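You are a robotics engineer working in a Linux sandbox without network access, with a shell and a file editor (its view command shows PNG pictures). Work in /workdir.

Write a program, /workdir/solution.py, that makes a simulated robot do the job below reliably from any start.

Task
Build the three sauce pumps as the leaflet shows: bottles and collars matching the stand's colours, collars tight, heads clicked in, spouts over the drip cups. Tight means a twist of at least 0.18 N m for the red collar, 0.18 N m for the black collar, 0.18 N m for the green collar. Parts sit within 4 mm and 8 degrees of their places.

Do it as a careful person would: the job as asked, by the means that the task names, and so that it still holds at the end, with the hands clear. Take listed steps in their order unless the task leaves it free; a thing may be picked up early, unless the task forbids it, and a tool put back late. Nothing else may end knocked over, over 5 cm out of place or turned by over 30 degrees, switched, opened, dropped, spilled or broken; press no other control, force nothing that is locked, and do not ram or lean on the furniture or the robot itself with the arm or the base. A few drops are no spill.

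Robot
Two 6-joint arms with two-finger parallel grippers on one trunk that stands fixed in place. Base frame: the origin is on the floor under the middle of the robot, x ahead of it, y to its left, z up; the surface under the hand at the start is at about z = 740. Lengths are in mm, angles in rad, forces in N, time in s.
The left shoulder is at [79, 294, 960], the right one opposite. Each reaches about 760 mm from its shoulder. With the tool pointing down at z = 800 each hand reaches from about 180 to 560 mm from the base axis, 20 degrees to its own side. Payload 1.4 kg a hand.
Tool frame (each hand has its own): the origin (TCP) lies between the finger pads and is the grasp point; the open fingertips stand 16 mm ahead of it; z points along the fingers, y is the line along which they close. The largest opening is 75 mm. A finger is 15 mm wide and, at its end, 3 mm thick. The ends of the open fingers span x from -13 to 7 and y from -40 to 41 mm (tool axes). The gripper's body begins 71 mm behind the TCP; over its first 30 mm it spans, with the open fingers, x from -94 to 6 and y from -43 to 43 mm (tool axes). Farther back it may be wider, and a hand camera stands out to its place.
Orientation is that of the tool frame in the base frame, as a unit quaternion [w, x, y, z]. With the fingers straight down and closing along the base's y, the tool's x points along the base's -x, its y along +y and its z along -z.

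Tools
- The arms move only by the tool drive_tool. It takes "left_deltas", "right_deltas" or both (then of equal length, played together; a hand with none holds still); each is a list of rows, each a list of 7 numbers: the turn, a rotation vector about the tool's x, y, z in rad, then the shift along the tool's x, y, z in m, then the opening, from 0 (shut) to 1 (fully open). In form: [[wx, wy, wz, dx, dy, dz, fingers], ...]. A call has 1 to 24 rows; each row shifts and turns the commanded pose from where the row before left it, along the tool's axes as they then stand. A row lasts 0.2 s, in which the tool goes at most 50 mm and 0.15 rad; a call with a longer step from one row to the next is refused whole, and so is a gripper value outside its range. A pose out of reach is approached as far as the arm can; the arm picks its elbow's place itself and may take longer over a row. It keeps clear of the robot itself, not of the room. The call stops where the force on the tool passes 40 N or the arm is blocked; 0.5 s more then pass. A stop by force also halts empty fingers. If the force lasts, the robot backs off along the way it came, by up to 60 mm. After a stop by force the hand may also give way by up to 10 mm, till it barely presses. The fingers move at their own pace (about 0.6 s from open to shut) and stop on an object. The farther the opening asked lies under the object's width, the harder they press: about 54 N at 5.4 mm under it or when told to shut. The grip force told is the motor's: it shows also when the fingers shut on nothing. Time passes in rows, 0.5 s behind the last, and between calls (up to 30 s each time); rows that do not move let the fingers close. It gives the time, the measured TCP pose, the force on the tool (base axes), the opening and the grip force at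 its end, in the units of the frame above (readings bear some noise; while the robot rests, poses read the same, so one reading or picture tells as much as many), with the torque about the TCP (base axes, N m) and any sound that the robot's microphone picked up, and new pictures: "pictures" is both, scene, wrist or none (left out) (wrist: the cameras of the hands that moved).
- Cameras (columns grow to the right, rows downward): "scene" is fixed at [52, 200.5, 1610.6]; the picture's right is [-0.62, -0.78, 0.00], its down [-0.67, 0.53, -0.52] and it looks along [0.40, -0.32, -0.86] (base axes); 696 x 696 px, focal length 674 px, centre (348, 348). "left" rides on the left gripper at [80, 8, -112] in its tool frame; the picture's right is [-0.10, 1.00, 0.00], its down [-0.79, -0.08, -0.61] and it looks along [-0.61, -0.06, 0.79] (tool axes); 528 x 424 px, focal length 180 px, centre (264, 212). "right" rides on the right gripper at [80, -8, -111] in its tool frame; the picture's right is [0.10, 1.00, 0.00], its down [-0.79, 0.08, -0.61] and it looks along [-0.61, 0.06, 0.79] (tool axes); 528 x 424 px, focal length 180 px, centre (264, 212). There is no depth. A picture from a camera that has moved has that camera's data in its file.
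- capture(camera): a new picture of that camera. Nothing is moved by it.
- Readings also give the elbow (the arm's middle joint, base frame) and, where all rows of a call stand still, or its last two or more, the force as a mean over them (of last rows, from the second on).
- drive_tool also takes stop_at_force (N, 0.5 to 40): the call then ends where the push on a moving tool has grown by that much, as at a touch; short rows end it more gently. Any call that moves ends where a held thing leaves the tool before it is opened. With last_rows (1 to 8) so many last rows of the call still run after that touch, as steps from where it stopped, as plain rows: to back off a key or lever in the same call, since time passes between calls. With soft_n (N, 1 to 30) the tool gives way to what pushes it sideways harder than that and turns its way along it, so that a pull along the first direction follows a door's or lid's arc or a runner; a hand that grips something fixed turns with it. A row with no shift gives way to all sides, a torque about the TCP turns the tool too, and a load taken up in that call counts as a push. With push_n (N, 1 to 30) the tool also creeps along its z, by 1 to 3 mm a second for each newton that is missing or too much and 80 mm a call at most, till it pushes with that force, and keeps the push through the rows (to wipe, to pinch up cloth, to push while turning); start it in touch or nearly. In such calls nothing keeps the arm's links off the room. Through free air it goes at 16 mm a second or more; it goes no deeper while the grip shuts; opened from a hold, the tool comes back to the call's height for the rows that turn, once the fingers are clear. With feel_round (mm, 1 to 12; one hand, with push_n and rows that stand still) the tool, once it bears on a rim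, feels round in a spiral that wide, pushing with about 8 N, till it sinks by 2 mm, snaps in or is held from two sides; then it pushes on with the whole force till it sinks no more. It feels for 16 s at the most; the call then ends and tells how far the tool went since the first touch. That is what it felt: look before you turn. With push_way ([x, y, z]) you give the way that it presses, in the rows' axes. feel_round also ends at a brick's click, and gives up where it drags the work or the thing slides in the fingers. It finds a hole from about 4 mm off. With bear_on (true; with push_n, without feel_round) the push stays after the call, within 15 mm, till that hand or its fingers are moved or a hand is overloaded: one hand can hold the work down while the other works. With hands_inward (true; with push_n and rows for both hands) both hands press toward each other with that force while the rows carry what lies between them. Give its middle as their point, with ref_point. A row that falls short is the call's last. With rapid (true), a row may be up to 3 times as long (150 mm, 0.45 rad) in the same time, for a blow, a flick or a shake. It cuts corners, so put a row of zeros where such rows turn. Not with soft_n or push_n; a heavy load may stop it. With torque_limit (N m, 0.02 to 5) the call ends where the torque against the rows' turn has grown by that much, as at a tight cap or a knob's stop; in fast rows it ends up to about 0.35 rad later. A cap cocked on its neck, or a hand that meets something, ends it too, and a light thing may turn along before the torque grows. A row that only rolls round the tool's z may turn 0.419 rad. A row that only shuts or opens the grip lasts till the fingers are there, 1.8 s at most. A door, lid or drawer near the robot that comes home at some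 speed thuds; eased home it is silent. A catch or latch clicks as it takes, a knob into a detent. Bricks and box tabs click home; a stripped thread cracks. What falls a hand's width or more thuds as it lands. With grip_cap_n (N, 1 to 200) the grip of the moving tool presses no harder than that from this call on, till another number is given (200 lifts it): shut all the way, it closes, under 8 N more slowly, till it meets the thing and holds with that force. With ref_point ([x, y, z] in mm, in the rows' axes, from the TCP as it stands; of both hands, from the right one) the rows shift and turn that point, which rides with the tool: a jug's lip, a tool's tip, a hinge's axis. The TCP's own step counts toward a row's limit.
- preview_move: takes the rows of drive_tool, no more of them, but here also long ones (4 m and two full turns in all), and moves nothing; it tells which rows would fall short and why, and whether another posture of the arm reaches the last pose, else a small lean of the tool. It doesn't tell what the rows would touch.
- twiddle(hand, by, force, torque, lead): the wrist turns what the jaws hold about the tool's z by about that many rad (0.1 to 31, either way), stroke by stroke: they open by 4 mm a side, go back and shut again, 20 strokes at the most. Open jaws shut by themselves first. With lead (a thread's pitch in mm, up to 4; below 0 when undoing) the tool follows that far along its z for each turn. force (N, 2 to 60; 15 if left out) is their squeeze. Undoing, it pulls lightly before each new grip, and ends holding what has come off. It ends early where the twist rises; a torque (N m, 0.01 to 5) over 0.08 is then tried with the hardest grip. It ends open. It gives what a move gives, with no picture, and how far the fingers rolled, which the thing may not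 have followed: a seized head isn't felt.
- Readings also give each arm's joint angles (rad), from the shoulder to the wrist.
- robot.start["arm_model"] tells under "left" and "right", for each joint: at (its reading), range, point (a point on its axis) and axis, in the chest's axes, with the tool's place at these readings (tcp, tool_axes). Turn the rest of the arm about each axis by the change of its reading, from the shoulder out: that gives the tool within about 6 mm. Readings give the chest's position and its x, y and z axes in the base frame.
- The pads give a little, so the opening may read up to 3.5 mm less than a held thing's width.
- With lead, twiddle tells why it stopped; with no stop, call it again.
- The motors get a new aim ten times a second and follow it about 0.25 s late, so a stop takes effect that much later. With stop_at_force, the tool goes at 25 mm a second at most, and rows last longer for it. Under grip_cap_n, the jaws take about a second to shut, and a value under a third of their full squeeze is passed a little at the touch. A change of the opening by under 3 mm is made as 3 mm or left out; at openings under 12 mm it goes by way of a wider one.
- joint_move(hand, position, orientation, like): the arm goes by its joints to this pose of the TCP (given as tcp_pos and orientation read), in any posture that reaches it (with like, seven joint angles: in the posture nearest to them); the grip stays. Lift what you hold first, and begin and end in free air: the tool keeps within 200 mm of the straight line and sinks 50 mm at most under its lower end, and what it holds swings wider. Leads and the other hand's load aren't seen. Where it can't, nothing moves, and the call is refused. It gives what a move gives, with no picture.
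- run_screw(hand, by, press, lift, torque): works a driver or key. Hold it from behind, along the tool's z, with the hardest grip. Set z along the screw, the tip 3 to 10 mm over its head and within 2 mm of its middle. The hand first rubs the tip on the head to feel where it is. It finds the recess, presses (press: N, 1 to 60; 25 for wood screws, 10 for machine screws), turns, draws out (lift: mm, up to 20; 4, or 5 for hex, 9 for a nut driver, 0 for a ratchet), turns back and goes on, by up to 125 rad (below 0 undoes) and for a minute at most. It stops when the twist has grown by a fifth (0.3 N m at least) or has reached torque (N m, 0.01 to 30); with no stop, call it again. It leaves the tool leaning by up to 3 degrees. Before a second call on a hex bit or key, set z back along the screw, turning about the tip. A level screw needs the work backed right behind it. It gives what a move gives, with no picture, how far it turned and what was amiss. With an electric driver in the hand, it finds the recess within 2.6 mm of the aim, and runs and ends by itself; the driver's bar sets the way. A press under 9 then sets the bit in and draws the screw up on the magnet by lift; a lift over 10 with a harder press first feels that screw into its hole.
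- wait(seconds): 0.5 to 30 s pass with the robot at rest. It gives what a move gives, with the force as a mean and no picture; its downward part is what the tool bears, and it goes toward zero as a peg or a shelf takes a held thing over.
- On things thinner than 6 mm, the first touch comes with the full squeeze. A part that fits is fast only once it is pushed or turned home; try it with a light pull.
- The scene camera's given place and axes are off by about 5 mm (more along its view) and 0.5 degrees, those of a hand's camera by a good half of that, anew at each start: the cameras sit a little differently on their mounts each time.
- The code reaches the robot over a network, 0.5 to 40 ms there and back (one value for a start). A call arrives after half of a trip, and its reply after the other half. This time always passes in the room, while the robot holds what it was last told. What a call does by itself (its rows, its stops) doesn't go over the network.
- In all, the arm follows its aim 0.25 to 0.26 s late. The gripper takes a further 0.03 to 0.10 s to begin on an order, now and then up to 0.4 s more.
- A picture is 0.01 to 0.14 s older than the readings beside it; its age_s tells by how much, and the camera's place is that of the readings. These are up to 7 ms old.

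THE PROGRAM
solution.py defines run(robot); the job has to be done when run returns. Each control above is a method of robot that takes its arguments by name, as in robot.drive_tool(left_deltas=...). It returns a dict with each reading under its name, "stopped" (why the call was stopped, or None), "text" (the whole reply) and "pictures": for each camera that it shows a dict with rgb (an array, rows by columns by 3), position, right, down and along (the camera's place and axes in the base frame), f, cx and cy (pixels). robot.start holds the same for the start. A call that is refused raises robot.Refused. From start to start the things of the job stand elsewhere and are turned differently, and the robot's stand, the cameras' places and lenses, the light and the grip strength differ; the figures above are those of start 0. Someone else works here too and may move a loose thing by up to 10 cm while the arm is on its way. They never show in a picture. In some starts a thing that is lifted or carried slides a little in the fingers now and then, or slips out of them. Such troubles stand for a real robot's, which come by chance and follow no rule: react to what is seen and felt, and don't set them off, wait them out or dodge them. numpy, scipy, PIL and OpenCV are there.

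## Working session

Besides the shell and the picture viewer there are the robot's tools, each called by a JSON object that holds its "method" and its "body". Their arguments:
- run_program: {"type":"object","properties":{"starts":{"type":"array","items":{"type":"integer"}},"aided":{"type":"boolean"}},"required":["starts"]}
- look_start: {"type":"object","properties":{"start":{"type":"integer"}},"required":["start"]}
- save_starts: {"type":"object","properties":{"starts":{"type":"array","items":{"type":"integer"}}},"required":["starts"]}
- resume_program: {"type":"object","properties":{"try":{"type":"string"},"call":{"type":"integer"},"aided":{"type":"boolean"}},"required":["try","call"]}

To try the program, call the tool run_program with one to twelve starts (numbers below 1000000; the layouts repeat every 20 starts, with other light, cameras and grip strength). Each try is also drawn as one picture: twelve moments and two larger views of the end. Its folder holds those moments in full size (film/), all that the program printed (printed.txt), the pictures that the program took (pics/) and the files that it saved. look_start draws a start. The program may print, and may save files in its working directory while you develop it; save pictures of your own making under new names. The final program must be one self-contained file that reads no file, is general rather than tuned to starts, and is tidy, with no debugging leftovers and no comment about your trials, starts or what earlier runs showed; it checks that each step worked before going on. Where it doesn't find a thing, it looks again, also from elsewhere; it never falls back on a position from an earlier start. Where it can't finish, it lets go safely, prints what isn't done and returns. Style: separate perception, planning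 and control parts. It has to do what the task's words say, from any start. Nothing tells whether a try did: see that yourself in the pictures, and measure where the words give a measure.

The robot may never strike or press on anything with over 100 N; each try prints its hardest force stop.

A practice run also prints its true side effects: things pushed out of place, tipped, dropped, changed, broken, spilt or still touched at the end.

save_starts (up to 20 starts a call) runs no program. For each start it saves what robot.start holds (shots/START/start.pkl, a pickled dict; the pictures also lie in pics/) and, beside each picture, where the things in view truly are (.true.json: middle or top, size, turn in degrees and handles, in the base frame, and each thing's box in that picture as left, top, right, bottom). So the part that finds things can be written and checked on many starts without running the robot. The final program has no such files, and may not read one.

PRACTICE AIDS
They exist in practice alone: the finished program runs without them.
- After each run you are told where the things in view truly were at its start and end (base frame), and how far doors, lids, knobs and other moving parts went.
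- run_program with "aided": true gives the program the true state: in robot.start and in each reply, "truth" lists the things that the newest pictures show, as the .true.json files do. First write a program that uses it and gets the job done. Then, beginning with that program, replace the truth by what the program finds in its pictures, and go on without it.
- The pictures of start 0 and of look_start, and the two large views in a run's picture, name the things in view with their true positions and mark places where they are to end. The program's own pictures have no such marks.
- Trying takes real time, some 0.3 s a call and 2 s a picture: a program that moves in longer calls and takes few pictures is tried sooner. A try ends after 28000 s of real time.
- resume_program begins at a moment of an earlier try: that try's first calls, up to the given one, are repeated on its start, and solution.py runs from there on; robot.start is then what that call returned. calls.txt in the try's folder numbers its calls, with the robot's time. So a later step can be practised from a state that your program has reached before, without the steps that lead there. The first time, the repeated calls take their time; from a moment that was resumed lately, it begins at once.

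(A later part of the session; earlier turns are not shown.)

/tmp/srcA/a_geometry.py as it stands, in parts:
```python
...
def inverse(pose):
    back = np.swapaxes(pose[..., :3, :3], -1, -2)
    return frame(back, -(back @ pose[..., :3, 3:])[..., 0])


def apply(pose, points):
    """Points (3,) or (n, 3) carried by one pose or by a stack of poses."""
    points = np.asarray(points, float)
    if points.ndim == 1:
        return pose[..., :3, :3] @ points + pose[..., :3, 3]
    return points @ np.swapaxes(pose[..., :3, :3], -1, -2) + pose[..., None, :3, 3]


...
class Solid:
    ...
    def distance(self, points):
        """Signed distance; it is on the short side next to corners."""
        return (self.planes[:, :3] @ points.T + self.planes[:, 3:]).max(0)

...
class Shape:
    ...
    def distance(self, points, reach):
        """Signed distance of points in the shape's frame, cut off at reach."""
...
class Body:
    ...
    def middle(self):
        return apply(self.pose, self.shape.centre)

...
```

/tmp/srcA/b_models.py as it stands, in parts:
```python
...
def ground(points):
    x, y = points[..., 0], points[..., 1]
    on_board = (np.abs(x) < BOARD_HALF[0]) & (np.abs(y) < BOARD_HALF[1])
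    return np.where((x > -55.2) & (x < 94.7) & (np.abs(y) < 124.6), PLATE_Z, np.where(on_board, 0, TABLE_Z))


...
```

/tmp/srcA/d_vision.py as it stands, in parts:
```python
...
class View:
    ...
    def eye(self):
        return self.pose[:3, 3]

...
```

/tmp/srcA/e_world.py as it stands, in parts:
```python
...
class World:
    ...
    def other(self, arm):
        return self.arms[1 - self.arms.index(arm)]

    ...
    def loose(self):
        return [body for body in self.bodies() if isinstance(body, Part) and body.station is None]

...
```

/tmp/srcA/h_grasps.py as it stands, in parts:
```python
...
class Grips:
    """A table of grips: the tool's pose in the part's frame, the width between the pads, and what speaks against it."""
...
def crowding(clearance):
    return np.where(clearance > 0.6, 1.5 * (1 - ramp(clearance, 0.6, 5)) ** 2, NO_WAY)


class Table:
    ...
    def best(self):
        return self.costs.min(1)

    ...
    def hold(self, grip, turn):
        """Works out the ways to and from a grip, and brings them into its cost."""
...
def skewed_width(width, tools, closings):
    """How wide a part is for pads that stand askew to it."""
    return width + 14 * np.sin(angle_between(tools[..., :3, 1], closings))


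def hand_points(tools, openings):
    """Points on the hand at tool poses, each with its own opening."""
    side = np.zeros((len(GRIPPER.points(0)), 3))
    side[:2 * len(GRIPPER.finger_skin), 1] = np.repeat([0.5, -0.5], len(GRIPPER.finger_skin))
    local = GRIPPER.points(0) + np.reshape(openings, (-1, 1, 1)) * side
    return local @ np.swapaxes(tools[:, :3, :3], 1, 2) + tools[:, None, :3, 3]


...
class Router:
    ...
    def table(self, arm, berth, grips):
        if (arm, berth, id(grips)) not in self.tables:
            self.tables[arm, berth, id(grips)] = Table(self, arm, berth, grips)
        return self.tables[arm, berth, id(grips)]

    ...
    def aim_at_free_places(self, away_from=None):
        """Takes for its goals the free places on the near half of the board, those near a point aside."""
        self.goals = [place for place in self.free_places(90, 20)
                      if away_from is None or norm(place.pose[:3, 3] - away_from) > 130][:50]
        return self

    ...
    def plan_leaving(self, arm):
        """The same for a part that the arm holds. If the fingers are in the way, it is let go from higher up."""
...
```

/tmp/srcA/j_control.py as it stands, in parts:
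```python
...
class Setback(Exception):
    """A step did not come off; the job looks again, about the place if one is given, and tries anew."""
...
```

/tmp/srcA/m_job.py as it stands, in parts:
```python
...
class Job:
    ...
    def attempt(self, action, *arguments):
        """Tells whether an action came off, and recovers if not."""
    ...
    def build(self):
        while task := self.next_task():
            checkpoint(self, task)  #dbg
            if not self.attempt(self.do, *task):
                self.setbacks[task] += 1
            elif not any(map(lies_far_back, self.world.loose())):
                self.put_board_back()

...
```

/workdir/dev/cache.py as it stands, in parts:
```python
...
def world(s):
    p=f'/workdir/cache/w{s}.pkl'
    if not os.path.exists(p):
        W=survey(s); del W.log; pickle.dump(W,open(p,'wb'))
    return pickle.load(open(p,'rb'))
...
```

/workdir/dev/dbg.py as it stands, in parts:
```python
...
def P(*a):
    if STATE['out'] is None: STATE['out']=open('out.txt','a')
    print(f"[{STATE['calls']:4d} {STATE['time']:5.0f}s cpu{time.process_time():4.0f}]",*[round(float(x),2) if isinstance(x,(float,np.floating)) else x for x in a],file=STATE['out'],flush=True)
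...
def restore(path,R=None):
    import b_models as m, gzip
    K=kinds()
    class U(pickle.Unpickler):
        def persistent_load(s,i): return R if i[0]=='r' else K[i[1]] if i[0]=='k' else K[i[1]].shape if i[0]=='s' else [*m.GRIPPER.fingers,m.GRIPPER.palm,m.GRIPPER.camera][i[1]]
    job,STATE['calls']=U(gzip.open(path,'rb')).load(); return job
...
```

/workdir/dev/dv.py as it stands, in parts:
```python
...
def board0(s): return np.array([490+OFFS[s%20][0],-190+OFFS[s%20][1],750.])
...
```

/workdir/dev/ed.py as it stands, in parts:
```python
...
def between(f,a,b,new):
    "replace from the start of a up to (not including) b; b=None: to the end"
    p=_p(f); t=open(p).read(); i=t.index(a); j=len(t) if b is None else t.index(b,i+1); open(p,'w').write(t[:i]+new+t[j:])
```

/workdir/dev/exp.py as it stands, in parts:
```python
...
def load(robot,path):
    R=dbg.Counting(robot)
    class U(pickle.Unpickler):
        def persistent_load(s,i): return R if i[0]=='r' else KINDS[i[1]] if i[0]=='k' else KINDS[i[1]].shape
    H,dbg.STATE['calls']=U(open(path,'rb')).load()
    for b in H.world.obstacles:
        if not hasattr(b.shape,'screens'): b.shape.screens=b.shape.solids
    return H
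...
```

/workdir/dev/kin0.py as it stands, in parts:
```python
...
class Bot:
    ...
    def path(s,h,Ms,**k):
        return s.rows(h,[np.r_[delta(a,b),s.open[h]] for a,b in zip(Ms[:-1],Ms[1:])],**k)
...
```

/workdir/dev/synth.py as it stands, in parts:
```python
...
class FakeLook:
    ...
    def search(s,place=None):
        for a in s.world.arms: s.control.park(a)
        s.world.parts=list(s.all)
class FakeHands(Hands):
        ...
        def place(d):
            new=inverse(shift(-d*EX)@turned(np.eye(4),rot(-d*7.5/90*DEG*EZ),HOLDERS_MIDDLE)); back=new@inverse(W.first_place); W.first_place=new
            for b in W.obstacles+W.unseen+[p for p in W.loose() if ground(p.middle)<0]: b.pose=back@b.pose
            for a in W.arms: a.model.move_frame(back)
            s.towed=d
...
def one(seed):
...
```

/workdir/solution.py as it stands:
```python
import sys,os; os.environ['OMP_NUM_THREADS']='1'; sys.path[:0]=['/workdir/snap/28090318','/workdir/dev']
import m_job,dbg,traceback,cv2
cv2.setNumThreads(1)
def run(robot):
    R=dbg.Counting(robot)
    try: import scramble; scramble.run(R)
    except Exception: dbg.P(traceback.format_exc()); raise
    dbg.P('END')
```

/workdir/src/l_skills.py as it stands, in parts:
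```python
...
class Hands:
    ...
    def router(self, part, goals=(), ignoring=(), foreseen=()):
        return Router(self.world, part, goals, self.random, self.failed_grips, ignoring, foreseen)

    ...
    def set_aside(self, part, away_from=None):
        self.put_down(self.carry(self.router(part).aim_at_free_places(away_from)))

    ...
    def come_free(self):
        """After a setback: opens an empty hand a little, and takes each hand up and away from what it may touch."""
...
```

```bash
cd /workdir && cat > /tmp/t1.py <<'E'
import sys,os; os.environ['OMP_NUM_THREADS']='1'; sys.path[:0]=['/workdir/src','/workdir/dev']
os.chdir('/tmp')
import dbg, m_job
from m_job import *
J=dbg.restore('/workdir/runs/054_start253/cp/1344.pkl')
arm=[a for a in J.world.arms if a.held][0]; part=arm.held
print(arm.name, arm.opening, arm.site); print(arm.in_hand)
own=Body(part.shape,arm.in_hand)
for o in (arm.opening, arm.opening+7, arm.opening+13):
    d=own.distance(hand_points(np.eye(4)[None],o).reshape(-1,3),9); print(o,d.min(),hand_points(np.eye(4)[None],o).reshape(-1,3)[d.argmin()])
R=J.hands.router(part).aim_at_free_places()
held = Grips(inverse(arm.in_hand)[None], np.array([arm.opening + 1]), np.zeros(1), arm.site[None])
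print([round(float(R.table(arm,g,held).best()[0]),1) for g in R.goals])
print(R.plan_leaving(arm)[0])
print([round(float(R.table(arm,g,held).best()[0]),1) for g in R.goals])
E
python /tmp/t1.py
cat > /tmp/t2.py <<'E'
import sys,os,json,glob; sys.path[:0]=['/workdir/src','/workdir/dev']
import numpy as np
from dv import board0
for s in range(20):
    seen={}
    for f in glob.glob(f'/workdir/shots/{s}/pics/*.true.json'):
        T=json.load(open(f))
        T=T if isinstance(T,list) else T.get('things',T)
        for t in T:
            if 'centre' in t: seen[t['name']]=np.array(t['centre'])-board0(s)
    print(s,[(n,np.round(c).astype(int).tolist()) for n,c in seen.items() if any(k in n for k in('cup','bottle','tube','collar','spring','head')) and (c[1]<-320 or c[0]<-135)])
E
python /tmp/t2.py
```

```text
right 26.4 [ 0.   0.  36.8]
[[ 0.1 -0.5 -0.9 32.4]
 [ 1.   0.3  0.  -0.2]
 [ 0.2 -0.8  0.5 -5.8]
 [ 0.   0.   0.   1. ]]
26.4 -1.1143957047044353 [ 5.  16.6 16. ]
33.4 -1.2072633549544776 [ 5.  20.1 16. ]
39.4 -1.0032421724925698 [ 5.  23.1 16. ]
[1000.0, 1000.0, 0.6, 0.6, 1000.0, 1000.0, 1000.0, 1500.6, 1000.0, 1000.0, 1000.0, 1000.0, 1000.0, 1000.0, 1500.6, 1500.6, 1000.0, 1000.0, 1000.0, 1000.0, 1000.0, 1000.0, 2.1, 1000.0, 1000.0, 1000.0, 1500.6, 1000.0, 1000.0, 1000.0, 1500.6, 1000.0, 1500.6, 1000.0, 1000.0, 1000.0, 1000.0, 1000.0, 1000.0, 0.6, 1000.0, 1000.0, 1000.0, 1000.0, 1500.6, 1000.0, 1000.0, 1000.0, 1000.0, 1000.0]
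1000.0
[1000.0, 1000.0, 0.6, 0.6, 1000.0, 1000.0, 1000.0, 1500.6, 1000.0, 1000.0, 1000.0, 1000.0, 1000.0, 1000.0, 1500.6, 1500.6, 1000.0, 1000.0, 1000.0, 1000.0, 1000.0, 1000.0, 2.1, 1000.0, 1000.0, 1000.0, 1500.6, 1000.0, 1000.0, 1000.0, 1500.6, 1000.0, 1500.6, 1000.0, 1000.0, 1000.0, 1000.0, 1000.0, 1000.0, 0.6, 1000.0, 1000.0, 1000.0, 1000.0, 1500.6, 1000.0, 1000.0, 1000.0, 1000.0, 1000.0, 1000.0, 1000.0, 1000.0, 1000.0, 1000.0, 1000.0, 1000.0, 1503.6, 1503.6, 1503.6, 1000.0, 1503.6, 1000.0, 1000.0, 1503.6, 1503.6, 1000.0, 1000.0, 1503.6, 1000.0, 3.6, 1000.0, 1000.0, 1000.0, 1000.0, 1000.0, 1503.6, 1503.6, 1000.0, 1503.6, 1000.0, 1000.0, 1000.0, 1000.0, 1000.0, 1503.6, 1000.0, 1000.0, 1000.0, 1000.0, 1000.0, 509.0, 1000.0, 1000.0, 1000.0, 7.6, 1000.0, 1000.0, 1000.0, 1000.0, 1000.0, 1000.0, 1000.0, 1000.0, 1000.0, 1000.0, 1000.0, 1000.0, 1000.0, 7.6, 1000.0, 1000.0, 1000.0, 7.6, 7.6, 1000.0, 1507.6, 1000.0, 7.6, 7.6, 1000.0, 7.8, 7.6, 1000.0, 7.6, 1000.0, 1000.0, 1000.0, 1507.6, 1507.6, 1000.0, 1515.6, 1000.0, 1000.0, 15.6, 15.6, 1000.0, 1000.0, 1000.0, 1000.0, 1000.0, 1515.6, 1000.0, 1000.0, 1000.0, 1515.6, 1515.6, 1515.6, 516.7, 1000.0, 1000.0, 1000.0, 1000.0, 1515.6, 1000.0, 15.6, 1000.0, 1515.6, 1000.0, 1000.0, 1000.0, 1000.0, 1000.0, 1515.6, 1000.0, 16.3, 1000.0, 1515.6, 1000.0, 1000.0]
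0 [('spring', [-19, -352, 18]), ('black collar', [-189, 173, -2])]
1 [('pump tube', [152, -353, 12]), ('spring', [31, -354, 18]), ('drip cup', [-169, 202, 7]), ('red collar', [-151, 29, 8])]
2 [('spring', [-72, -395, 8]), ('drip cup', [-177, 203, 5])]
3 [('spring', [-125, -368, 8]), ('red collar', [-174, 215, 4])]
4 [('spring', [-90, -331, 18])]
5 [('spring', [-13, -344, 18]), ('drip cup', [-137, 242, 10]), ('pump head', [-143, -274, 5])]
6 [('pump tube', [106, -376, 5]), ('spring', [-73, -354, 18]), ('drip cup', [-151, 21, 10]), ('pump head', [-152, -57, 4]), ('black collar', [-171, 279, 5])]
7 [('spring', [-78, -399, 8]), ('red collar', [-147, 205, 8]), ('black collar', [-147, 25, 8])]
8 [('spring', [61, -409, 8]), ('drip cup', [-165, 230, 8]), ('red collar', [-141, 295, 8])]
9 [('spring', [53, -385, 8])]
10 [('pump tube', [159, -339, 8]), ('spring', [66, -378, 8]), ('drip cup', [-168, 188, 7])]
11 [('spring', [-118, -350, 18])]
12 [('spring', [64, -344, 18]), ('drip cup', [-173, 285, 6]), ('pump head', [-145, -215, 5]), ('black collar', [-185, 147, -2])]
13 [('pump tube', [140, -359, 10]), ('spring', [6, -400, 8]), ('drip cup', [-167, 350, 8]), ('red collar', [-186, 226, -2]), ('pump head', [-153, -29, 4])]
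14 []
15 [('spring', [-78, -346, 18]), ('drip cup', [-181, 206, 0]), ('red collar', [-140, 281, 8])]
16 [('spring', [55, -385, 8]), ('pump head', [-158, -56, 0]), ('black collar', [-188, 123, -2])]
17 [('pump tube', [165, -344, 50]), ('drip cup', [-137, 257, 10]), ('spring', [-38, -391, 8])]
18 [('spring', [38, -391, 8]), ('drip cup', [-174, 249, 6]), ('red collar', [-145, 343, 8]), ('pump head', [-145, -280, 4]), ('black collar', [-152, 165, 8])]
19 [('spring', [88, -325, 18]), ('drip cup', [-187, 214, 0])]
```

```bash
cd /workdir && dev/e <<'E'
sub('m_job','''class Job:
    def __init__''','''def lies_in_the_boards_way(part):
    """Whether the board, slid toward the robot, would push or drag a part toward the table's edge."""
    corners = apply(part.pose, part.kind.corners)
    leans_on_it = corners[:, 2].min() < TABLE_Z / 2 and (ground(corners) == 0).any() and part.middle[0] < 60
    return part.middle[1] < 250 and (corners[:, 0].min() < -BOARD_HALF[0] or leans_on_it)


def setback_of(action, *arguments):
    """Runs an action and gives its setback, if any. A fit or a plan that breaks down is one too."""
    try:
        action(*arguments)
    except Setback as setback:
        return setback
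    except (ArithmeticError, LookupError, ValueError) as error:
        P('CRASH', __import__('traceback').format_exc())  #dbg
        return Setback(repr(error))
    return None


class Job:
    def __init__''')
sub('m_job','''        for other in self.world.loose():
            if other.middle[1] < 250 and apply(other.pose, other.kind.corners)[:, 0].min() < -BOARD_HALF[0]:
                self.hands.set_aside(other)
''','''        for other in filter(lies_in_the_boards_way, self.world.loose()):
            self.hands.set_aside(other)
''')
between('m_job','''    def attempt(self, action, *arguments):''','''    def build(self):''','''    def attempt(self, action, *arguments):
        """Tells whether an action came off, and recovers if not."""
        setback = setback_of(action, *arguments)
        if setback:
            self.recover(setback)
        return not setback

    def regroup(self, place):
        """Gets the hands clear, and takes stock about a place if there is one."""
        self.hands.come_free()
        if place is not None and not any(arm.held for arm in self.world.arms):
            self.lookout.search(place)

    def recover(self, setback):
        """Takes stock where the trouble was; a part that is lost meanwhile is looked for instead."""
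        for _ in range(3):
            P('SETBACK', setback, setback.place)  #dbg
            further = setback_of(self.regroup, setback.place)
            if not further:
                break
            setback = setback if further.place is None else further

''')
sub('h_grasps','''        options, span = [], skewed_width(hold.width, hold.tool, hold.closing)
''','''        options, span = [], skewed_width(hold.width, hold.tool, hold.closing)
        brushing = BRUSH_COST if hold.berth.open and hold.arm.held is self.part else NO_WAY
''')
sub('h_grasps','''                cost += crowding(own.distance(hand_points(tools, opening).reshape(-1, 3), 9).min() + 1.5)
''','''                cost += min(crowding(own.distance(hand_points(tools, opening).reshape(-1, 3), 9).min() + 1.5), brushing)
''')
sub('h_grasps','''REGRASP_COST, AWKWARD_COST, NO_WAY = 4.0, 16.0, 1e3''','''REGRASP_COST, AWKWARD_COST, BRUSH_COST, NO_WAY = 4.0, 16.0, 30.0, 1e3''')
sub('h_grasps','''        """Fills in how the open hand and the held part come and go; gives what that adds to the cost."""
''','''        """Fills in how the open hand and the held part come and go; gives what that adds to the cost.

        If need be, the hand may brush the part that it holds now as it leaves it at a free place.
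        """
''')
E
sed -n '/def attempt/,/def audit/p' src/m_job.py; python /tmp/t1.py | tail -2 | head -1; grep -n "recover\|attempt" dev/synth.py dev/scramble.py; grep -n "def ground" -A8 src/*.py; grep -c " ok " cache/synth_A.txt; grep -v " ok " cache/synth_A.txt
```

```text
    def attempt(self, action, *arguments):
        """Tells whether an action came off, and recovers if not."""
        setback = setback_of(action, *arguments)
        if setback:
            self.recover(setback)
        return not setback

    def regroup(self, place):
        """Gets the hands clear, and takes stock about a place if there is one."""
        self.hands.come_free()
        if place is not None and not any(arm.held for arm in self.world.arms):
            self.lookout.search(place)

    def recover(self, setback):
        """Takes stock where the trouble was; a part that is lost meanwhile is looked for instead."""
        for _ in range(3):
            P('SETBACK', setback, setback.place)  #dbg
            further = setback_of(self.regroup, setback.place)
            if not further:
                break
            setback = setback if further.place is None else further

    def build(self):
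        while task := self.next_task():
            checkpoint(self, task)  #dbg
            if not self.attempt(self.do, *task):
                self.setbacks[task] += 1
            elif not any(map(lies_far_back, self.world.loose())):
                self.put_board_back()

    def audit(self):
9.574301195281151
dev/scramble.py:26:        job.attempt(job.empty_hands)
dev/scramble.py:27:        if part in W.parts: job.attempt(move,part)
dev/scramble.py:28:    job.attempt(job.empty_hands)
src/b_models.py:197:def ground(points):
src/b_models.py-198-    x, y = points[..., 0], points[..., 1]
src/b_models.py-199-    on_board = (np.abs(x) < BOARD_HALF[0]) & (np.abs(y) < BOARD_HALF[1])
src/b_models.py-200-    return np.where((x > -55.2) & (x < 94.7) & (np.abs(y) < 124.6), PLATE_Z, np.where(on_board, 0, TABLE_Z))
src/b_models.py-201-
src/b_models.py-202-
src/b_models.py-203-CUP = Kind("drip cup", "", cup_shape(), CUP_HEIGHT / 2, 0, [EZ, -EZ])
src/b_models.py-204-BOTTLES = {colour: Kind("bottle", colour, bottle_shape(material), 44, 4, [EZ, EX])
src/b_models.py-205-           for colour, material in COLOURS.items()}
102
/tmp/srcA/l_skills.py:226: RuntimeWarning: invalid value encountered in arccos
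  P('STROKE', arm.name, np.degrees([angle, stroke.angle, np.arccos(-stroke.grip[2, 2])]))  #dbg
1044 FAIL board[537. -46.] takes 17 tows 3 drops 0 short 0 cpu 41 {'no way for the drip cup': 1, 'no drip cup can be taken': 8} drip cup@[169.  -8.   7.] up1.0
1080 FAIL board[ 535. -231.] takes 17 tows 2 drops 0 short 0 cpu 73 {'no way for the green bottle': 2, 'no tube can be taken': 7, 'no way for the tube': 2} tube@[ 144. -384.    2.] up0.1
```

```bash
cd /workdir && pkill -f dev/synth.py; nproc
python dev/mk.py final /tmp/final_try.py && python dev/unused.py /tmp/final_try.py; awk 'length>120' /tmp/final_try.py | wc -l; N=2 timeout 200 python dev/synth.py 1000 1003; python dev/mk.py dev; cat solution.py
```

```text
2
twice []
0
1001 ok   board[ 491. -190.] takes 19 tows 0 drops 0 short 0 cpu 23  
1000 ok   board[ 438. -149.] takes 20 tows 0 drops 0 short 0 cpu 30  
1002 ok   board[451. -89.] takes 20 tows 0 drops 0 short 0 cpu 29  
1003 ok   board[ 437. -256.] takes 20 tows 0 drops 0 short 0 cpu 28  
import sys,os; os.environ['OMP_NUM_THREADS']='1'; sys.path[:0]=['/workdir/snap/28101854','/workdir/dev']
import m_job,dbg,traceback,cv2
cv2.setNumThreads(1)
def run(robot):
    R=dbg.Counting(robot)
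    try: m_job.run(R)
    except Exception: dbg.P(traceback.format_exc()); raise
    dbg.P('END')
```

{"method": "run_program", "body": {"starts": [264,265,266,267,268,269,270,271,272,273,274,275], "aided": false}}

```text
start 264: the program ran to its end; ended at 1400 s after 1067 calls; force stops 0; side effects: none; picture: runs/055_start264/film.png
truly, at the start (base frame, mm): red bottle middle [478.0, 79.0, 802.0], turned -90.0 degrees; pump tube middle [641.0, -292.0, 752.0], turned -157.0 degrees; spring middle [498.0, -299.0, 768.0], turned 34.0 degrees; drip cup middle [259.0, -123.0, 750.0], turned 154.0 degrees; black bottle middle [562.0, 43.0, 802.0], turned -28.0 degrees; pump tube middle [520.0, -380.0, 762.0], turned 41.0 degrees; spring middle [363.0, -294.0, 768.0], turned -147.0 degrees; drip cup middle [273.0, 40.0, 757.0], turned -103.0 degrees; green bottle middle [673.0, 142.0, 767.0], turned 5.0 degrees; pump tube middle [443.0, -442.0, 762.0], turned 175.0 degrees; spring middle [350.0, -471.0, 768.0], turned 52.0 degrees; drip cup middle [500.0, 193.0, 760.0], turned -150.0 degrees; red collar middle [349.0, 16.0, 758.0], turned -89.0 degrees; pump head middle [302.0, -247.0, 760.0], turned 110.0 degrees; black collar middle [412.0, 191.0, 758.0], turned 174.0 degrees; pump head middle [332.0, -368.0, 760.0], turned -111.0 degrees
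truly, at the end (base frame, mm): red bottle middle [496.0, -60.0, 810.0], turned 0.0 degrees; pump tube middle [496.0, -61.0, 828.0], turned 147.0 degrees; spring middle [497.0, -220.0, 882.0], turned -102.0 degrees; drip cup middle [429.0, -60.0, 768.0], turned 53.0 degrees; black bottle middle [496.0, -139.0, 810.0], turned 0.0 degrees; pump tube middle [496.0, -220.0, 828.0], turned 77.0 degrees; spring middle [496.0, -138.0, 882.0], turned 57.0 degrees; drip cup middle [429.0, -220.0, 768.0], turned 14.0 degrees; green bottle middle [496.0, -220.0, 810.0], turned 180.0 degrees; pump tube middle [495.0, -139.0, 828.0], turned 134.0 degrees; spring middle [497.0, -61.0, 882.0], turned 75.0 degrees; drip cup middle [429.0, -140.0, 768.0], turned -167.0 degrees; red collar middle [496.0, -60.0, 858.0], turned -152.0 degrees; pump head middle [467.0, -61.0, 897.0], turned -90.0 degrees; black collar middle [496.0, -139.0, 858.0], turned -112.0 degrees; pump head middle [467.0, -220.0, 897.0], turned -90.0 degrees
All three pumps are built.

start 265: the program ran to its end; ended at 1452 s after 1120 calls; force stops 0; side effects: none; picture: runs/055_start265/film.png
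truly, at the start (base frame, mm): red bottle middle [443.0, 9.0, 802.0], turned -75.0 degrees; pump tube middle [574.0, -320.0, 762.0], turned 28.0 degrees; spring middle [363.0, -357.0, 768.0], turned -47.0 degrees; drip cup middle [255.0, -173.0, 750.0], turned -115.0 degrees; black bottle middle [576.0, -58.0, 802.0], turned 159.0 degrees; pump tube middle [475.0, -465.0, 761.0], turned -29.0 degrees; spring middle [578.0, -270.0, 768.0], turned 110.0 degrees; drip cup middle [308.0, 79.0, 760.0], turned 65.0 degrees; green bottle middle [569.0, 91.0, 802.0], turned 21.0 degrees; pump tube middle [478.0, -540.0, 762.0], turned 99.0 degrees; spring middle [427.0, -584.0, 768.0], turned 82.0 degrees; drip cup middle [303.0, 2.0, 760.0], turned -2.0 degrees; red collar middle [424.0, -64.0, 758.0], turned -17.0 degrees; pump head middle [366.0, -423.0, 760.0], turned 32.0 degrees; black collar middle [331.0, -152.0, 758.0], turned 35.0 degrees; pump head middle [297.0, -514.0, 755.0], turned -133.0 degrees
truly, at the end (base frame, mm): red bottle middle [496.0, -159.0, 810.0], turned -90.0 degrees; pump tube middle [495.0, -159.0, 828.0], turned -5.0 degrees; spring middle [496.0, -160.0, 882.0], turned -77.0 degrees; drip cup middle [429.0, -320.0, 768.0], turned -70.0 degrees; black bottle middle [495.0, -241.0, 810.0], turned 180.0 degrees; pump tube middle [494.0, -241.0, 828.0], turned 140.0 degrees; spring middle [494.0, -320.0, 882.0], turned 49.0 degrees; drip cup middle [429.0, -240.0, 768.0], turned -123.0 degrees; green bottle middle [494.0, -319.0, 810.0], turned 0.0 degrees; pump tube middle [494.0, -319.0, 828.0], turned 163.0 degrees; spring middle [495.0, -241.0, 882.0], turned -34.0 degrees; drip cup middle [429.0, -160.0, 768.0], turned 158.0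 degrees; red collar middle [496.0, -159.0, 858.0], turned -70.0 degrees; pump head middle [466.0, -159.0, 897.0], turned -91.0 degrees; black collar middle [495.0, -241.0, 858.0], turned -17.0 degrees; pump head middle [465.0, -241.0, 897.0], turned -90.0 degrees
All three pumps are built.

start 266: the program ran to its end; ended at 2172 s after 1818 calls; force stops 0; side effects: none; picture: runs/055_start266/film.png
truly, at the start (base frame, mm): red bottle middle [523.0, 59.0, 802.0], turned 139.0 degrees; pump tube middle [529.0, -278.0, 761.0], turned 55.0 degrees; spring middle [441.0, -303.0, 768.0], turned 111.0 degrees; drip cup middle [634.0, -85.0, 760.0], turned -45.0 degrees; black bottle middle [610.0, 60.0, 802.0], turned -90.0 degrees; pump tube middle [556.0, -391.0, 762.0], turned 103.0 degrees; spring middle [681.0, -418.0, 758.0], turned 24.0 degrees; drip cup middle [354.0, 24.0, 760.0], turned 11.0 degrees; green bottle middle [723.0, 155.0, 767.0], turned 179.0 degrees; pump tube middle [596.0, -517.0, 755.0], turned 56.0 degrees; spring middle [417.0, -494.0, 768.0], turned -130.0 degrees; drip cup middle [339.0, -119.0, 760.0], turned -48.0 degrees; red collar middle [573.0, 205.0, 758.0], turned 97.0 degrees; pump head middle [638.0, -245.0, 760.0], turned -82.0 degrees; black collar middle [320.0, 139.0, 755.0], turned -116.0 degrees; pump head middle [338.0, -197.0, 754.0], turned 106.0 degrees
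truly, at the end (base frame, mm): red bottle middle [546.0, -61.0, 810.0], turned 89.0 degrees; pump tube middle [546.0, -61.0, 828.0], turned 92.0 degrees; spring middle [545.0, -141.0, 882.0], turned -11.0 degrees; drip cup middle [480.0, -60.0, 768.0], turned -71.0 degrees; black bottle middle [546.0, -140.0, 810.0], turned -91.0 degrees; pump tube middle [545.0, -221.0, 828.0], turned 154.0 degrees; spring middle [546.0, -221.0, 882.0], turned 11.0 degrees; drip cup middle [480.0, -140.0, 768.0], turned 15.0 degrees; green bottle middle [546.0, -222.0, 810.0], turned -91.0 degrees; pump tube middle [546.0, -141.0, 828.0], turned -155.0 degrees; spring middle [546.0, -61.0, 882.0], turned 126.0 degrees; drip cup middle [478.0, -221.0, 768.0], turned 179.0 degrees; red collar middle [546.0, -61.0, 858.0], turned -166.0 degrees; pump head middle [516.0, -140.0, 897.0], turned -91.0 degrees; black collar middle [546.0, -140.0, 858.0], turned -8.0 degrees; pump head middle [517.0, -60.0, 897.0], turned -91.0 degrees
All three pumps are built.

start 267: the program ran to its end; ended at 1296 s after 1025 calls; force stops 0; side effects: none; picture: runs/055_start267/film.png
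truly, at the start (base frame, mm): red bottle middle [481.0, -21.0, 802.0], turned -9.0 degrees; pump tube middle [549.0, -350.0, 815.0], turned 98.0 degrees; spring middle [611.0, -392.0, 758.0], turned 75.0 degrees; drip cup middle [333.0, -77.0, 760.0], turned -93.0 degrees; black bottle middle [565.0, 35.0, 802.0], turned 127.0 degrees; pump tube middle [276.0, -357.0, 755.0], turned 103.0 degrees; spring middle [558.0, -302.0, 768.0], turned 61.0 degrees; drip cup middle [263.0, -66.0, 755.0], turned 66.0 degrees; green bottle middle [508.0, 146.0, 802.0], turned -78.0 degrees; pump tube middle [517.0, -467.0, 762.0], turned 32.0 degrees; spring middle [362.0, -589.0, 758.0], turned 109.0 degrees; drip cup middle [376.0, 57.0, 760.0], turned 114.0 degrees; red collar middle [293.0, 15.0, 758.0], turned 42.0 degrees; pump head middle [327.0, -278.0, 760.0], turned -179.0 degrees; black collar middle [293.0, -165.0, 758.0], turned -112.0 degrees; pump head middle [376.0, -386.0, 760.0], turned -29.0 degrees
truly, at the end (base frame, mm): red bottle middle [497.0, -111.0, 810.0], turned -89.0 degrees; pump tube middle [497.0, -111.0, 828.0], turned -9.0 degrees; spring middle [499.0, -270.0, 882.0], turned -143.0 degrees; drip cup middle [431.0, -191.0, 768.0], turned 96.0 degrees; black bottle middle [497.0, -191.0, 810.0], turned 89.0 degrees; pump tube middle [498.0, -271.0, 828.0], turned -114.0 degrees; spring middle [498.0, -191.0, 882.0], turned 75.0 degrees; drip cup middle [431.0, -271.0, 768.0], turned -134.0 degrees; green bottle middle [497.0, -271.0, 810.0], turned -91.0 degrees; pump tube middle [497.0, -191.0, 828.0], turned 172.0 degrees; spring middle [497.0, -112.0, 882.0], turned 173.0 degrees; drip cup middle [430.0, -111.0, 768.0], turned 87.0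 degrees; red collar middle [497.0, -111.0, 858.0], turned 41.0 degrees; pump head middle [469.0, -271.0, 897.0], turned -90.0 degrees; black collar middle [497.0, -191.0, 858.0], turned 45.0 degrees; pump head middle [468.0, -191.0, 897.0], turned -91.0 degrees
All three pumps are built.

start 268: the program ran to its end; ended at 1665 s after 1270 calls; force stops 0; side effects: none; picture: runs/055_start268/film.png
truly, at the start (base frame, mm): red bottle middle [498.0, 57.0, 802.0], turned -103.0 degrees; pump tube middle [654.0, -407.0, 755.0], turned 27.0 degrees; spring middle [668.0, -314.0, 753.0], turned 139.0 degrees; drip cup middle [365.0, -180.0, 760.0], turned -90.0 degrees; black bottle middle [601.0, -18.0, 802.0], turned 72.0 degrees; pump tube middle [664.0, -247.0, 752.0], turned -25.0 degrees; spring middle [405.0, -364.0, 768.0], turned 25.0 degrees; drip cup middle [390.0, -91.0, 760.0], turned -19.0 degrees; green bottle middle [683.0, 77.0, 792.0], turned 1.0 degrees; pump tube middle [615.0, -550.0, 816.0], turned -90.0 degrees; spring middle [551.0, -649.0, 758.0], turned 138.0 degrees; drip cup middle [325.0, -10.0, 758.0], turned -87.0 degrees; red collar middle [349.0, 55.0, 758.0], turned -10.0 degrees; pump head middle [384.0, -413.0, 760.0], turned -23.0 degrees; black collar middle [464.0, -73.0, 758.0], turned 18.0 degrees; pump head middle [392.0, -274.0, 760.0], turned 84.0 degrees
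truly, at the end (base frame, mm): red bottle middle [547.0, -160.0, 810.0], turned 178.0 degrees; pump tube middle [545.0, -239.0, 828.0], turned 14.0 degrees; drip cup middle [476.0, -318.0, 768.0], turned 133.0 degrees; black bottle middle [545.0, -239.0, 810.0], turned -2.0 degrees; pump tube middle [547.0, -160.0, 828.0], turned -173.0 degrees; spring middle [548.0, -160.0, 882.0], turned -173.0 degrees; drip cup middle [478.0, -239.0, 768.0], turned 119.0 degrees; green bottle middle [542.0, -319.0, 810.0], turned 88.0 degrees; pump tube middle [541.0, -319.0, 828.0], turned 61.0 degrees; spring middle [542.0, -319.0, 882.0], turned 64.0 degrees; drip cup middle [480.0, -159.0, 768.0], turned 49.0 degrees; red collar middle [547.0, -160.0, 858.0], turned -36.0 degrees; pump head middle [518.0, -159.0, 897.0], turned -92.0 degrees; black collar middle [545.0, -239.0, 858.0], turned -68.0 degrees; pump head middle [516.0, -238.0, 897.0], turned -92.0 degrees; green collar middle [542.0, -319.0, 858.0], turned 24.0 degrees
All three pumps are built.

start 269: the program ran to its end; ended at 1348 s after 979 calls; force stops 0; side effects: none; picture: runs/055_start269/film.png
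truly, at the start (base frame, mm): red bottle middle [309.0, 218.0, 802.0], turned -170.0 degrees; pump tube middle [607.0, -148.0, 755.0], turned 167.0 degrees; spring middle [494.0, -359.0, 768.0], turned -141.0 degrees; drip cup middle [581.0, -3.0, 760.0], turned -76.0 degrees; black bottle middle [468.0, 224.0, 802.0], turned -26.0 degrees; pump tube middle [513.0, -260.0, 765.0], turned 15.0 degrees; spring middle [289.0, -380.0, 768.0], turned 172.0 degrees; drip cup middle [519.0, 102.0, 760.0], turned -113.0 degrees; green bottle middle [554.0, 252.0, 802.0], turned 13.0 degrees; pump tube middle [600.0, -375.0, 755.0], turned 45.0 degrees; spring middle [493.0, -475.0, 758.0], turned -55.0 degrees; drip cup middle [323.0, -53.0, 760.0], turned -131.0 degrees; red collar middle [446.0, 120.0, 758.0], turned -152.0 degrees; pump head middle [340.0, -349.0, 760.0], turned 64.0 degrees; black collar middle [312.0, 137.0, 758.0], turned -36.0 degrees; pump head middle [311.0, -170.0, 759.0], turned -177.0 degrees
truly, at the end (base frame, mm): red bottle middle [496.0, -10.0, 810.0], turned -90.0 degrees; pump tube middle [496.0, -89.0, 828.0], turned -132.0 degrees; spring middle [497.0, -89.0, 882.0], turned -129.0 degrees; drip cup middle [429.0, -10.0, 768.0], turned -77.0 degrees; black bottle middle [496.0, -89.0, 810.0], turned -90.0 degrees; pump tube middle [496.0, -10.0, 828.0], turned 33.0 degrees; spring middle [497.0, -10.0, 882.0], turned 175.0 degrees; drip cup middle [429.0, -90.0, 768.0], turned -98.0 degrees; green bottle middle [495.0, -169.0, 810.0], turned -90.0 degrees; pump tube middle [495.0, -169.0, 828.0], turned -27.0 degrees; spring middle [496.0, -169.0, 882.0], turned -25.0 degrees; drip cup middle [429.0, -170.0, 768.0], turned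 45.0 degrees; red collar middle [496.0, -10.0, 858.0], turned -57.0 degrees; pump head middle [467.0, -10.0, 897.0], turned -90.0 degrees; black collar middle [496.0, -89.0, 858.0], turned 37.0 degrees; pump head middle [467.0, -88.0, 897.0], turned -91.0 degrees
All three pumps are built.

start 270: the program ran to its end; ended at 1335 s after 1012 calls; force stops 0; side effects: none; picture: runs/055_start270/film.png
truly, at the start (base frame, mm): red bottle middle [465.0, 10.0, 802.0], turned -90.0 degrees; pump tube middle [422.0, -411.0, 761.0], turned -151.0 degrees; spring middle [446.0, -509.0, 768.0], turned 54.0 degrees; drip cup middle [265.0, -204.0, 755.0], turned 175.0 degrees; black bottle middle [566.0, -15.0, 802.0], turned -85.0 degrees; pump tube middle [609.0, -315.0, 758.0], turned 20.0 degrees; spring middle [364.0, -375.0, 768.0], turned -82.0 degrees; drip cup middle [582.0, -212.0, 760.0], turned 161.0 degrees; green bottle middle [638.0, 79.0, 792.0], turned -32.0 degrees; pump tube middle [599.0, -579.0, 758.0], turned -164.0 degrees; spring middle [506.0, -618.0, 758.0], turned 105.0 degrees; drip cup middle [272.0, -52.0, 757.0], turned -138.0 degrees; red collar middle [493.0, -55.0, 758.0], turned 180.0 degrees; pump head middle [313.0, -312.0, 760.0], turned -112.0 degrees; black collar middle [349.0, 106.0, 758.0], turned -90.0 degrees; pump head middle [339.0, -449.0, 760.0], turned -65.0 degrees
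truly, at the end (base frame, mm): red bottle middle [496.0, -160.0, 810.0], turned -90.0 degrees; pump tube middle [496.0, -160.0, 828.0], turned 23.0 degrees; spring middle [497.0, -240.0, 882.0], turned -102.0 degrees; drip cup middle [429.0, -320.0, 768.0], turned 13.0 degrees; black bottle middle [496.0, -240.0, 810.0], turned -90.0 degrees; pump tube middle [497.0, -240.0, 828.0], turned -30.0 degrees; spring middle [496.0, -160.0, 882.0], turned -105.0 degrees; drip cup middle [429.0, -160.0, 768.0], turned 154.0 degrees; green bottle middle [496.0, -320.0, 810.0], turned 90.0 degrees; pump tube middle [496.0, -320.0, 828.0], turned -139.0 degrees; spring middle [497.0, -320.0, 882.0], turned 151.0 degrees; drip cup middle [429.0, -240.0, 768.0], turned -40.0 degrees; red collar middle [496.0, -160.0, 858.0], turned -24.0 degrees; pump head middle [468.0, -240.0, 897.0], turned -89.0 degrees; black collar middle [496.0, -240.0, 858.0], turned 30.0 degrees; pump head middle [467.0, -320.0, 897.0], turned -90.0 degrees
All three pumps are built.

start 271: the program ran to its end; ended at 1421 s after 1097 calls; force stops 0; side effects: none; picture: runs/055_start271/film.png
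truly, at the start (base frame, mm): red bottle middle [460.0, 236.0, 802.0], turned -48.0 degrees; pump tube middle [578.0, -103.0, 761.0], turned 123.0 degrees; spring middle [468.0, -335.0, 768.0], turned -134.0 degrees; drip cup middle [283.0, 4.0, 760.0], turned 136.0 degrees; black bottle middle [559.0, 122.0, 802.0], turned 95.0 degrees; pump tube middle [512.0, -267.0, 762.0], turned 60.0 degrees; spring middle [591.0, -183.0, 768.0], turned -176.0 degrees; drip cup middle [288.0, 215.0, 760.0], turned -121.0 degrees; green bottle middle [641.0, 192.0, 792.0], turned -73.0 degrees; pump tube middle [599.0, -402.0, 755.0], turned 78.0 degrees; spring middle [322.0, -440.0, 768.0], turned 94.0 degrees; drip cup middle [345.0, 108.0, 760.0], turned 152.0 degrees; red collar middle [444.0, 151.0, 758.0], turned -147.0 degrees; pump head middle [292.0, -148.0, 758.0], turned 157.0 degrees; black collar middle [587.0, -38.0, 758.0], turned 116.0 degrees; pump head middle [315.0, -342.0, 759.0], turned -170.0 degrees
truly, at the end (base frame, mm): red bottle middle [495.0, -9.0, 810.0], turned -90.0 degrees; pump tube middle [496.0, -9.0, 828.0], turned 53.0 degrees; spring middle [497.0, -89.0, 882.0], turned -92.0 degrees; drip cup middle [430.0, -170.0, 768.0], turned -60.0 degrees; black bottle middle [496.0, -89.0, 810.0], turned 90.0 degrees; pump tube middle [497.0, -90.0, 828.0], turned 15.0 degrees; spring middle [496.0, -170.0, 882.0], turned 127.0 degrees; drip cup middle [429.0, -90.0, 768.0], turned -175.0 degrees; green bottle middle [496.0, -170.0, 810.0], turned 0.0 degrees; pump tube middle [495.0, -171.0, 828.0], turned 153.0 degrees; spring middle [496.0, -9.0, 882.0], turned -44.0 degrees; drip cup middle [429.0, -10.0, 768.0], turned 140.0 degrees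; red collar middle [495.0, -9.0, 858.0], turned 19.0 degrees; pump head middle [466.0, -170.0, 897.0], turned -91.0 degrees; black collar middle [496.0, -89.0, 858.0], turned -47.0 degrees; pump head middle [467.0, -9.0, 897.0], turned -90.0 degrees
All three pumps are built.

start 272: the program ran to its end; ended at 1300 s after 1093 calls; force stops 0; side effects: none; picture: runs/055_start272/film.png
truly, at the start (base frame, mm): red bottle middle [517.0, 65.0, 802.0], turned 2.0 degrees; pump tube middle [384.0, -270.0, 762.0], turned 169.0 degrees; spring middle [412.0, -367.0, 768.0], turned 125.0 degrees; drip cup middle [635.0, 56.0, 760.0], turned -117.0 degrees; black bottle middle [635.0, -68.0, 802.0], turned -98.0 degrees; pump tube middle [634.0, -228.0, 760.0], turned -54.0 degrees; spring middle [455.0, -321.0, 768.0], turned -35.0 degrees; drip cup middle [365.0, -2.0, 760.0], turned -90.0 degrees; green bottle middle [626.0, 147.0, 802.0], turned 57.0 degrees; pump tube middle [615.0, -450.0, 816.0], turned -90.0 degrees; spring middle [554.0, -484.0, 768.0], turned -61.0 degrees; drip cup middle [317.0, 145.0, 756.0], turned -29.0 degrees; red collar middle [419.0, 85.0, 758.0], turned -157.0 degrees; pump head middle [568.0, -400.0, 760.0], turned -87.0 degrees; black collar middle [305.0, 7.0, 748.0], turned -104.0 degrees; pump head middle [345.0, -355.0, 755.0], turned -140.0 degrees
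truly, at the end (base frame, mm): red bottle middle [546.0, -60.0, 810.0], turned 0.0 degrees; pump tube middle [546.0, -139.0, 828.0], turned 62.0 degrees; spring middle [546.0, -60.0, 882.0], turned 168.0 degrees; drip cup middle [479.0, -60.0, 768.0], turned 178.0 degrees; black bottle middle [546.0, -139.0, 810.0], turned -90.0 degrees; pump tube middle [546.0, -60.0, 828.0], turned -33.0 degrees; spring middle [547.0, -139.0, 882.0], turned 123.0 degrees; drip cup middle [480.0, -140.0, 768.0], turned -76.0 degrees; green bottle middle [547.0, -220.0, 810.0], turned 0.0 degrees; pump tube middle [547.0, -220.0, 828.0], turned -125.0 degrees; spring middle [547.0, -220.0, 882.0], turned -162.0 degrees; drip cup middle [480.0, -220.0, 768.0], turned 121.0 degrees; red collar middle [546.0, -60.0, 858.0], turned 0.0 degrees; pump head middle [516.0, -59.0, 897.0], turned -91.0 degrees; black collar middle [546.0, -139.0, 858.0], turned -29.0 degrees; pump head middle [517.0, -218.0, 897.0], turned -93.0 degrees
All three pumps are built.

start 273: the program ran to its end; ended at 1264 s after 969 calls; force stops 0; side effects: none; picture: runs/055_start273/film.png
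truly, at the start (base frame, mm): red bottle middle [607.0, -10.0, 802.0], turned -97.0 degrees; pump tube middle [640.0, -204.0, 758.0], turned -34.0 degrees; spring middle [408.0, -286.0, 768.0], turned 145.0 degrees; drip cup middle [318.0, -99.0, 756.0], turned 109.0 degrees; black bottle middle [667.0, 137.0, 799.0], turned -129.0 degrees; pump tube middle [577.0, -435.0, 762.0], turned -125.0 degrees; spring middle [563.0, -340.0, 768.0], turned 178.0 degrees; drip cup middle [393.0, -18.0, 760.0], turned -81.0 degrees; green bottle middle [564.0, 133.0, 802.0], turned -102.0 degrees; pump tube middle [630.0, -549.0, 760.0], turned 97.0 degrees; spring middle [496.0, -590.0, 758.0], turned -15.0 degrees; drip cup middle [323.0, 159.0, 758.0], turned 71.0 degrees; red collar middle [304.0, 36.0, 748.0], turned -75.0 degrees; pump head middle [374.0, -375.0, 760.0], turned 136.0 degrees; black collar middle [478.0, 68.0, 758.0], turned -128.0 degrees; pump head middle [337.0, -219.0, 754.0], turned -154.0 degrees
truly, at the end (base frame, mm): red bottle middle [546.0, -110.0, 810.0], turned -90.0 degrees; pump tube middle [546.0, -110.0, 828.0], turned 24.0 degrees; spring middle [546.0, -110.0, 882.0], turned 122.0 degrees; drip cup middle [479.0, -190.0, 768.0], turned -121.0 degrees; black bottle middle [546.0, -189.0, 810.0], turned -180.0 degrees; pump tube middle [546.0, -189.0, 828.0], turned 151.0 degrees; spring middle [547.0, -271.0, 882.0], turned -164.0 degrees; drip cup middle [479.0, -110.0, 768.0], turned 95.0 degrees; green bottle middle [546.0, -270.0, 810.0], turned -180.0 degrees; pump tube middle [546.0, -271.0, 828.0], turned 101.0 degrees; spring middle [547.0, -189.0, 882.0], turned 43.0 degrees; drip cup middle [479.0, -270.0, 768.0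], turned -37.0 degrees; red collar middle [546.0, -110.0, 858.0], turned 15.0 degrees; pump head middle [517.0, -270.0, 897.0], turned -92.0 degrees; black collar middle [546.0, -189.0, 858.0], turned -60.0 degrees; pump head middle [517.0, -109.0, 897.0], turned -93.0 degrees
All three pumps are built.

start 274: the program ran to its end; ended at 1587 s after 1384 calls; force stops 0; side effects: none; picture: runs/055_start274/film.png
truly, at the start (base frame, mm): red bottle middle [520.0, 116.0, 802.0], turned 149.0 degrees; pump tube middle [399.0, -319.0, 762.0], turned -176.0 degrees; spring middle [620.0, -205.0, 768.0], turned 34.0 degrees; drip cup middle [520.0, -26.0, 760.0], turned 85.0 degrees; black bottle middle [623.0, -21.0, 802.0], turned 169.0 degrees; pump tube middle [440.0, -367.0, 762.0], turned 116.0 degrees; spring middle [661.0, -459.0, 758.0], turned 114.0 degrees; drip cup middle [341.0, 141.0, 760.0], turned 86.0 degrees; green bottle middle [642.0, 87.0, 802.0], turned -92.0 degrees; pump tube middle [615.0, -500.0, 816.0], turned -90.0 degrees; spring middle [479.0, -503.0, 768.0], turned 24.0 degrees; drip cup middle [362.0, -150.0, 760.0], turned -9.0 degrees; red collar middle [384.0, -53.0, 758.0], turned 116.0 degrees; pump head middle [322.0, -392.0, 755.0], turned 140.0 degrees; black collar middle [390.0, 69.0, 758.0], turned -10.0 degrees; pump head middle [440.0, -415.0, 760.0], turned 12.0 degrees
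truly, at the end (base frame, mm): red bottle middle [548.0, -111.0, 810.0], turned 90.0 degrees; pump tube middle [547.0, -112.0, 828.0], turned 24.0 degrees; spring middle [547.0, -192.0, 882.0], turned -52.0 degrees; drip cup middle [481.0, -112.0, 768.0], turned 73.0 degrees; black bottle middle [546.0, -192.0, 810.0], turned 180.0 degrees; pump tube middle [546.0, -272.0, 828.0], turned 151.0 degrees; spring middle [546.0, -272.0, 882.0], turned 114.0 degrees; drip cup middle [479.0, -272.0, 768.0], turned -105.0 degrees; green bottle middle [546.0, -272.0, 810.0], turned 180.0 degrees; pump tube middle [546.0, -192.0, 828.0], turned -88.0 degrees; spring middle [548.0, -112.0, 882.0], turned 60.0 degrees; drip cup middle [480.0, -192.0, 768.0], turned 65.0 degrees; red collar middle [548.0, -111.0, 858.0], turned 134.0 degrees; pump head middle [518.0, -111.0, 897.0], turned -92.0 degrees; black collar middle [546.0, -192.0, 858.0], turned -81.0 degrees; pump head middle [516.0, -271.0, 897.0], turned -91.0 degrees
All three pumps are built.

start 275: the program ran to its end; ended at 1474 s after 1213 calls; force stops 0; side effects: none; picture: runs/055_start275/film.png
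truly, at the start (base frame, mm): red bottle middle [548.0, 156.0, 802.0], turned 59.0 degrees; pump tube middle [346.0, -277.0, 762.0], turned 112.0 degrees; spring middle [385.0, -356.0, 768.0], turned 54.0 degrees; drip cup middle [257.0, -123.0, 750.0], turned -129.0 degrees; black bottle middle [424.0, 99.0, 802.0], turned 28.0 degrees; pump tube middle [565.0, -395.0, 816.0], turned -90.0 degrees; spring middle [611.0, -409.0, 758.0], turned -177.0 degrees; drip cup middle [341.0, 16.0, 760.0], turned -26.0 degrees; green bottle middle [638.0, 201.0, 792.0], turned 170.0 degrees; pump tube middle [565.0, -450.0, 816.0], turned -90.0 degrees; spring middle [362.0, -486.0, 768.0], turned 73.0 degrees; drip cup middle [259.0, 66.0, 750.0], turned 15.0 degrees; red collar middle [300.0, 141.0, 758.0], turned 37.0 degrees; pump head middle [322.0, -199.0, 760.0], turned 170.0 degrees; black collar middle [463.0, 201.0, 758.0], turned -60.0 degrees; pump head middle [485.0, -316.0, 760.0], turned -38.0 degrees
truly, at the end (base frame, mm): red bottle middle [497.0, -60.0, 810.0], turned 0.0 degrees; pump tube middle [497.0, -59.0, 828.0], turned 49.0 degrees; spring middle [497.0, -141.0, 882.0], turned -50.0 degrees; drip cup middle [428.0, -220.0, 768.0], turned -4.0 degrees; black bottle middle [496.0, -141.0, 810.0], turned -1.0 degrees; pump tube middle [496.0, -141.0, 828.0], turned -64.0 degrees; spring middle [495.0, -221.0, 882.0], turned -9.0 degrees; drip cup middle [429.0, -140.0, 768.0], turned 160.0 degrees; green bottle middle [494.0, -221.0, 810.0], turned 89.0 degrees; pump tube middle [495.0, -221.0, 828.0], turned -81.0 degrees; spring middle [498.0, -59.0, 882.0], turned 156.0 degrees; drip cup middle [430.0, -60.0, 768.0], turned 60.0 degrees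; red collar middle [497.0, -60.0, 858.0], turned 175.0 degrees; pump head middle [467.0, -141.0, 897.0], turned -90.0 degrees; black collar middle [496.0, -141.0, 858.0], turned 40.0 degrees; pump head middle [468.0, -58.0, 897.0], turned -92.0 degrees
All three pumps are built.
```

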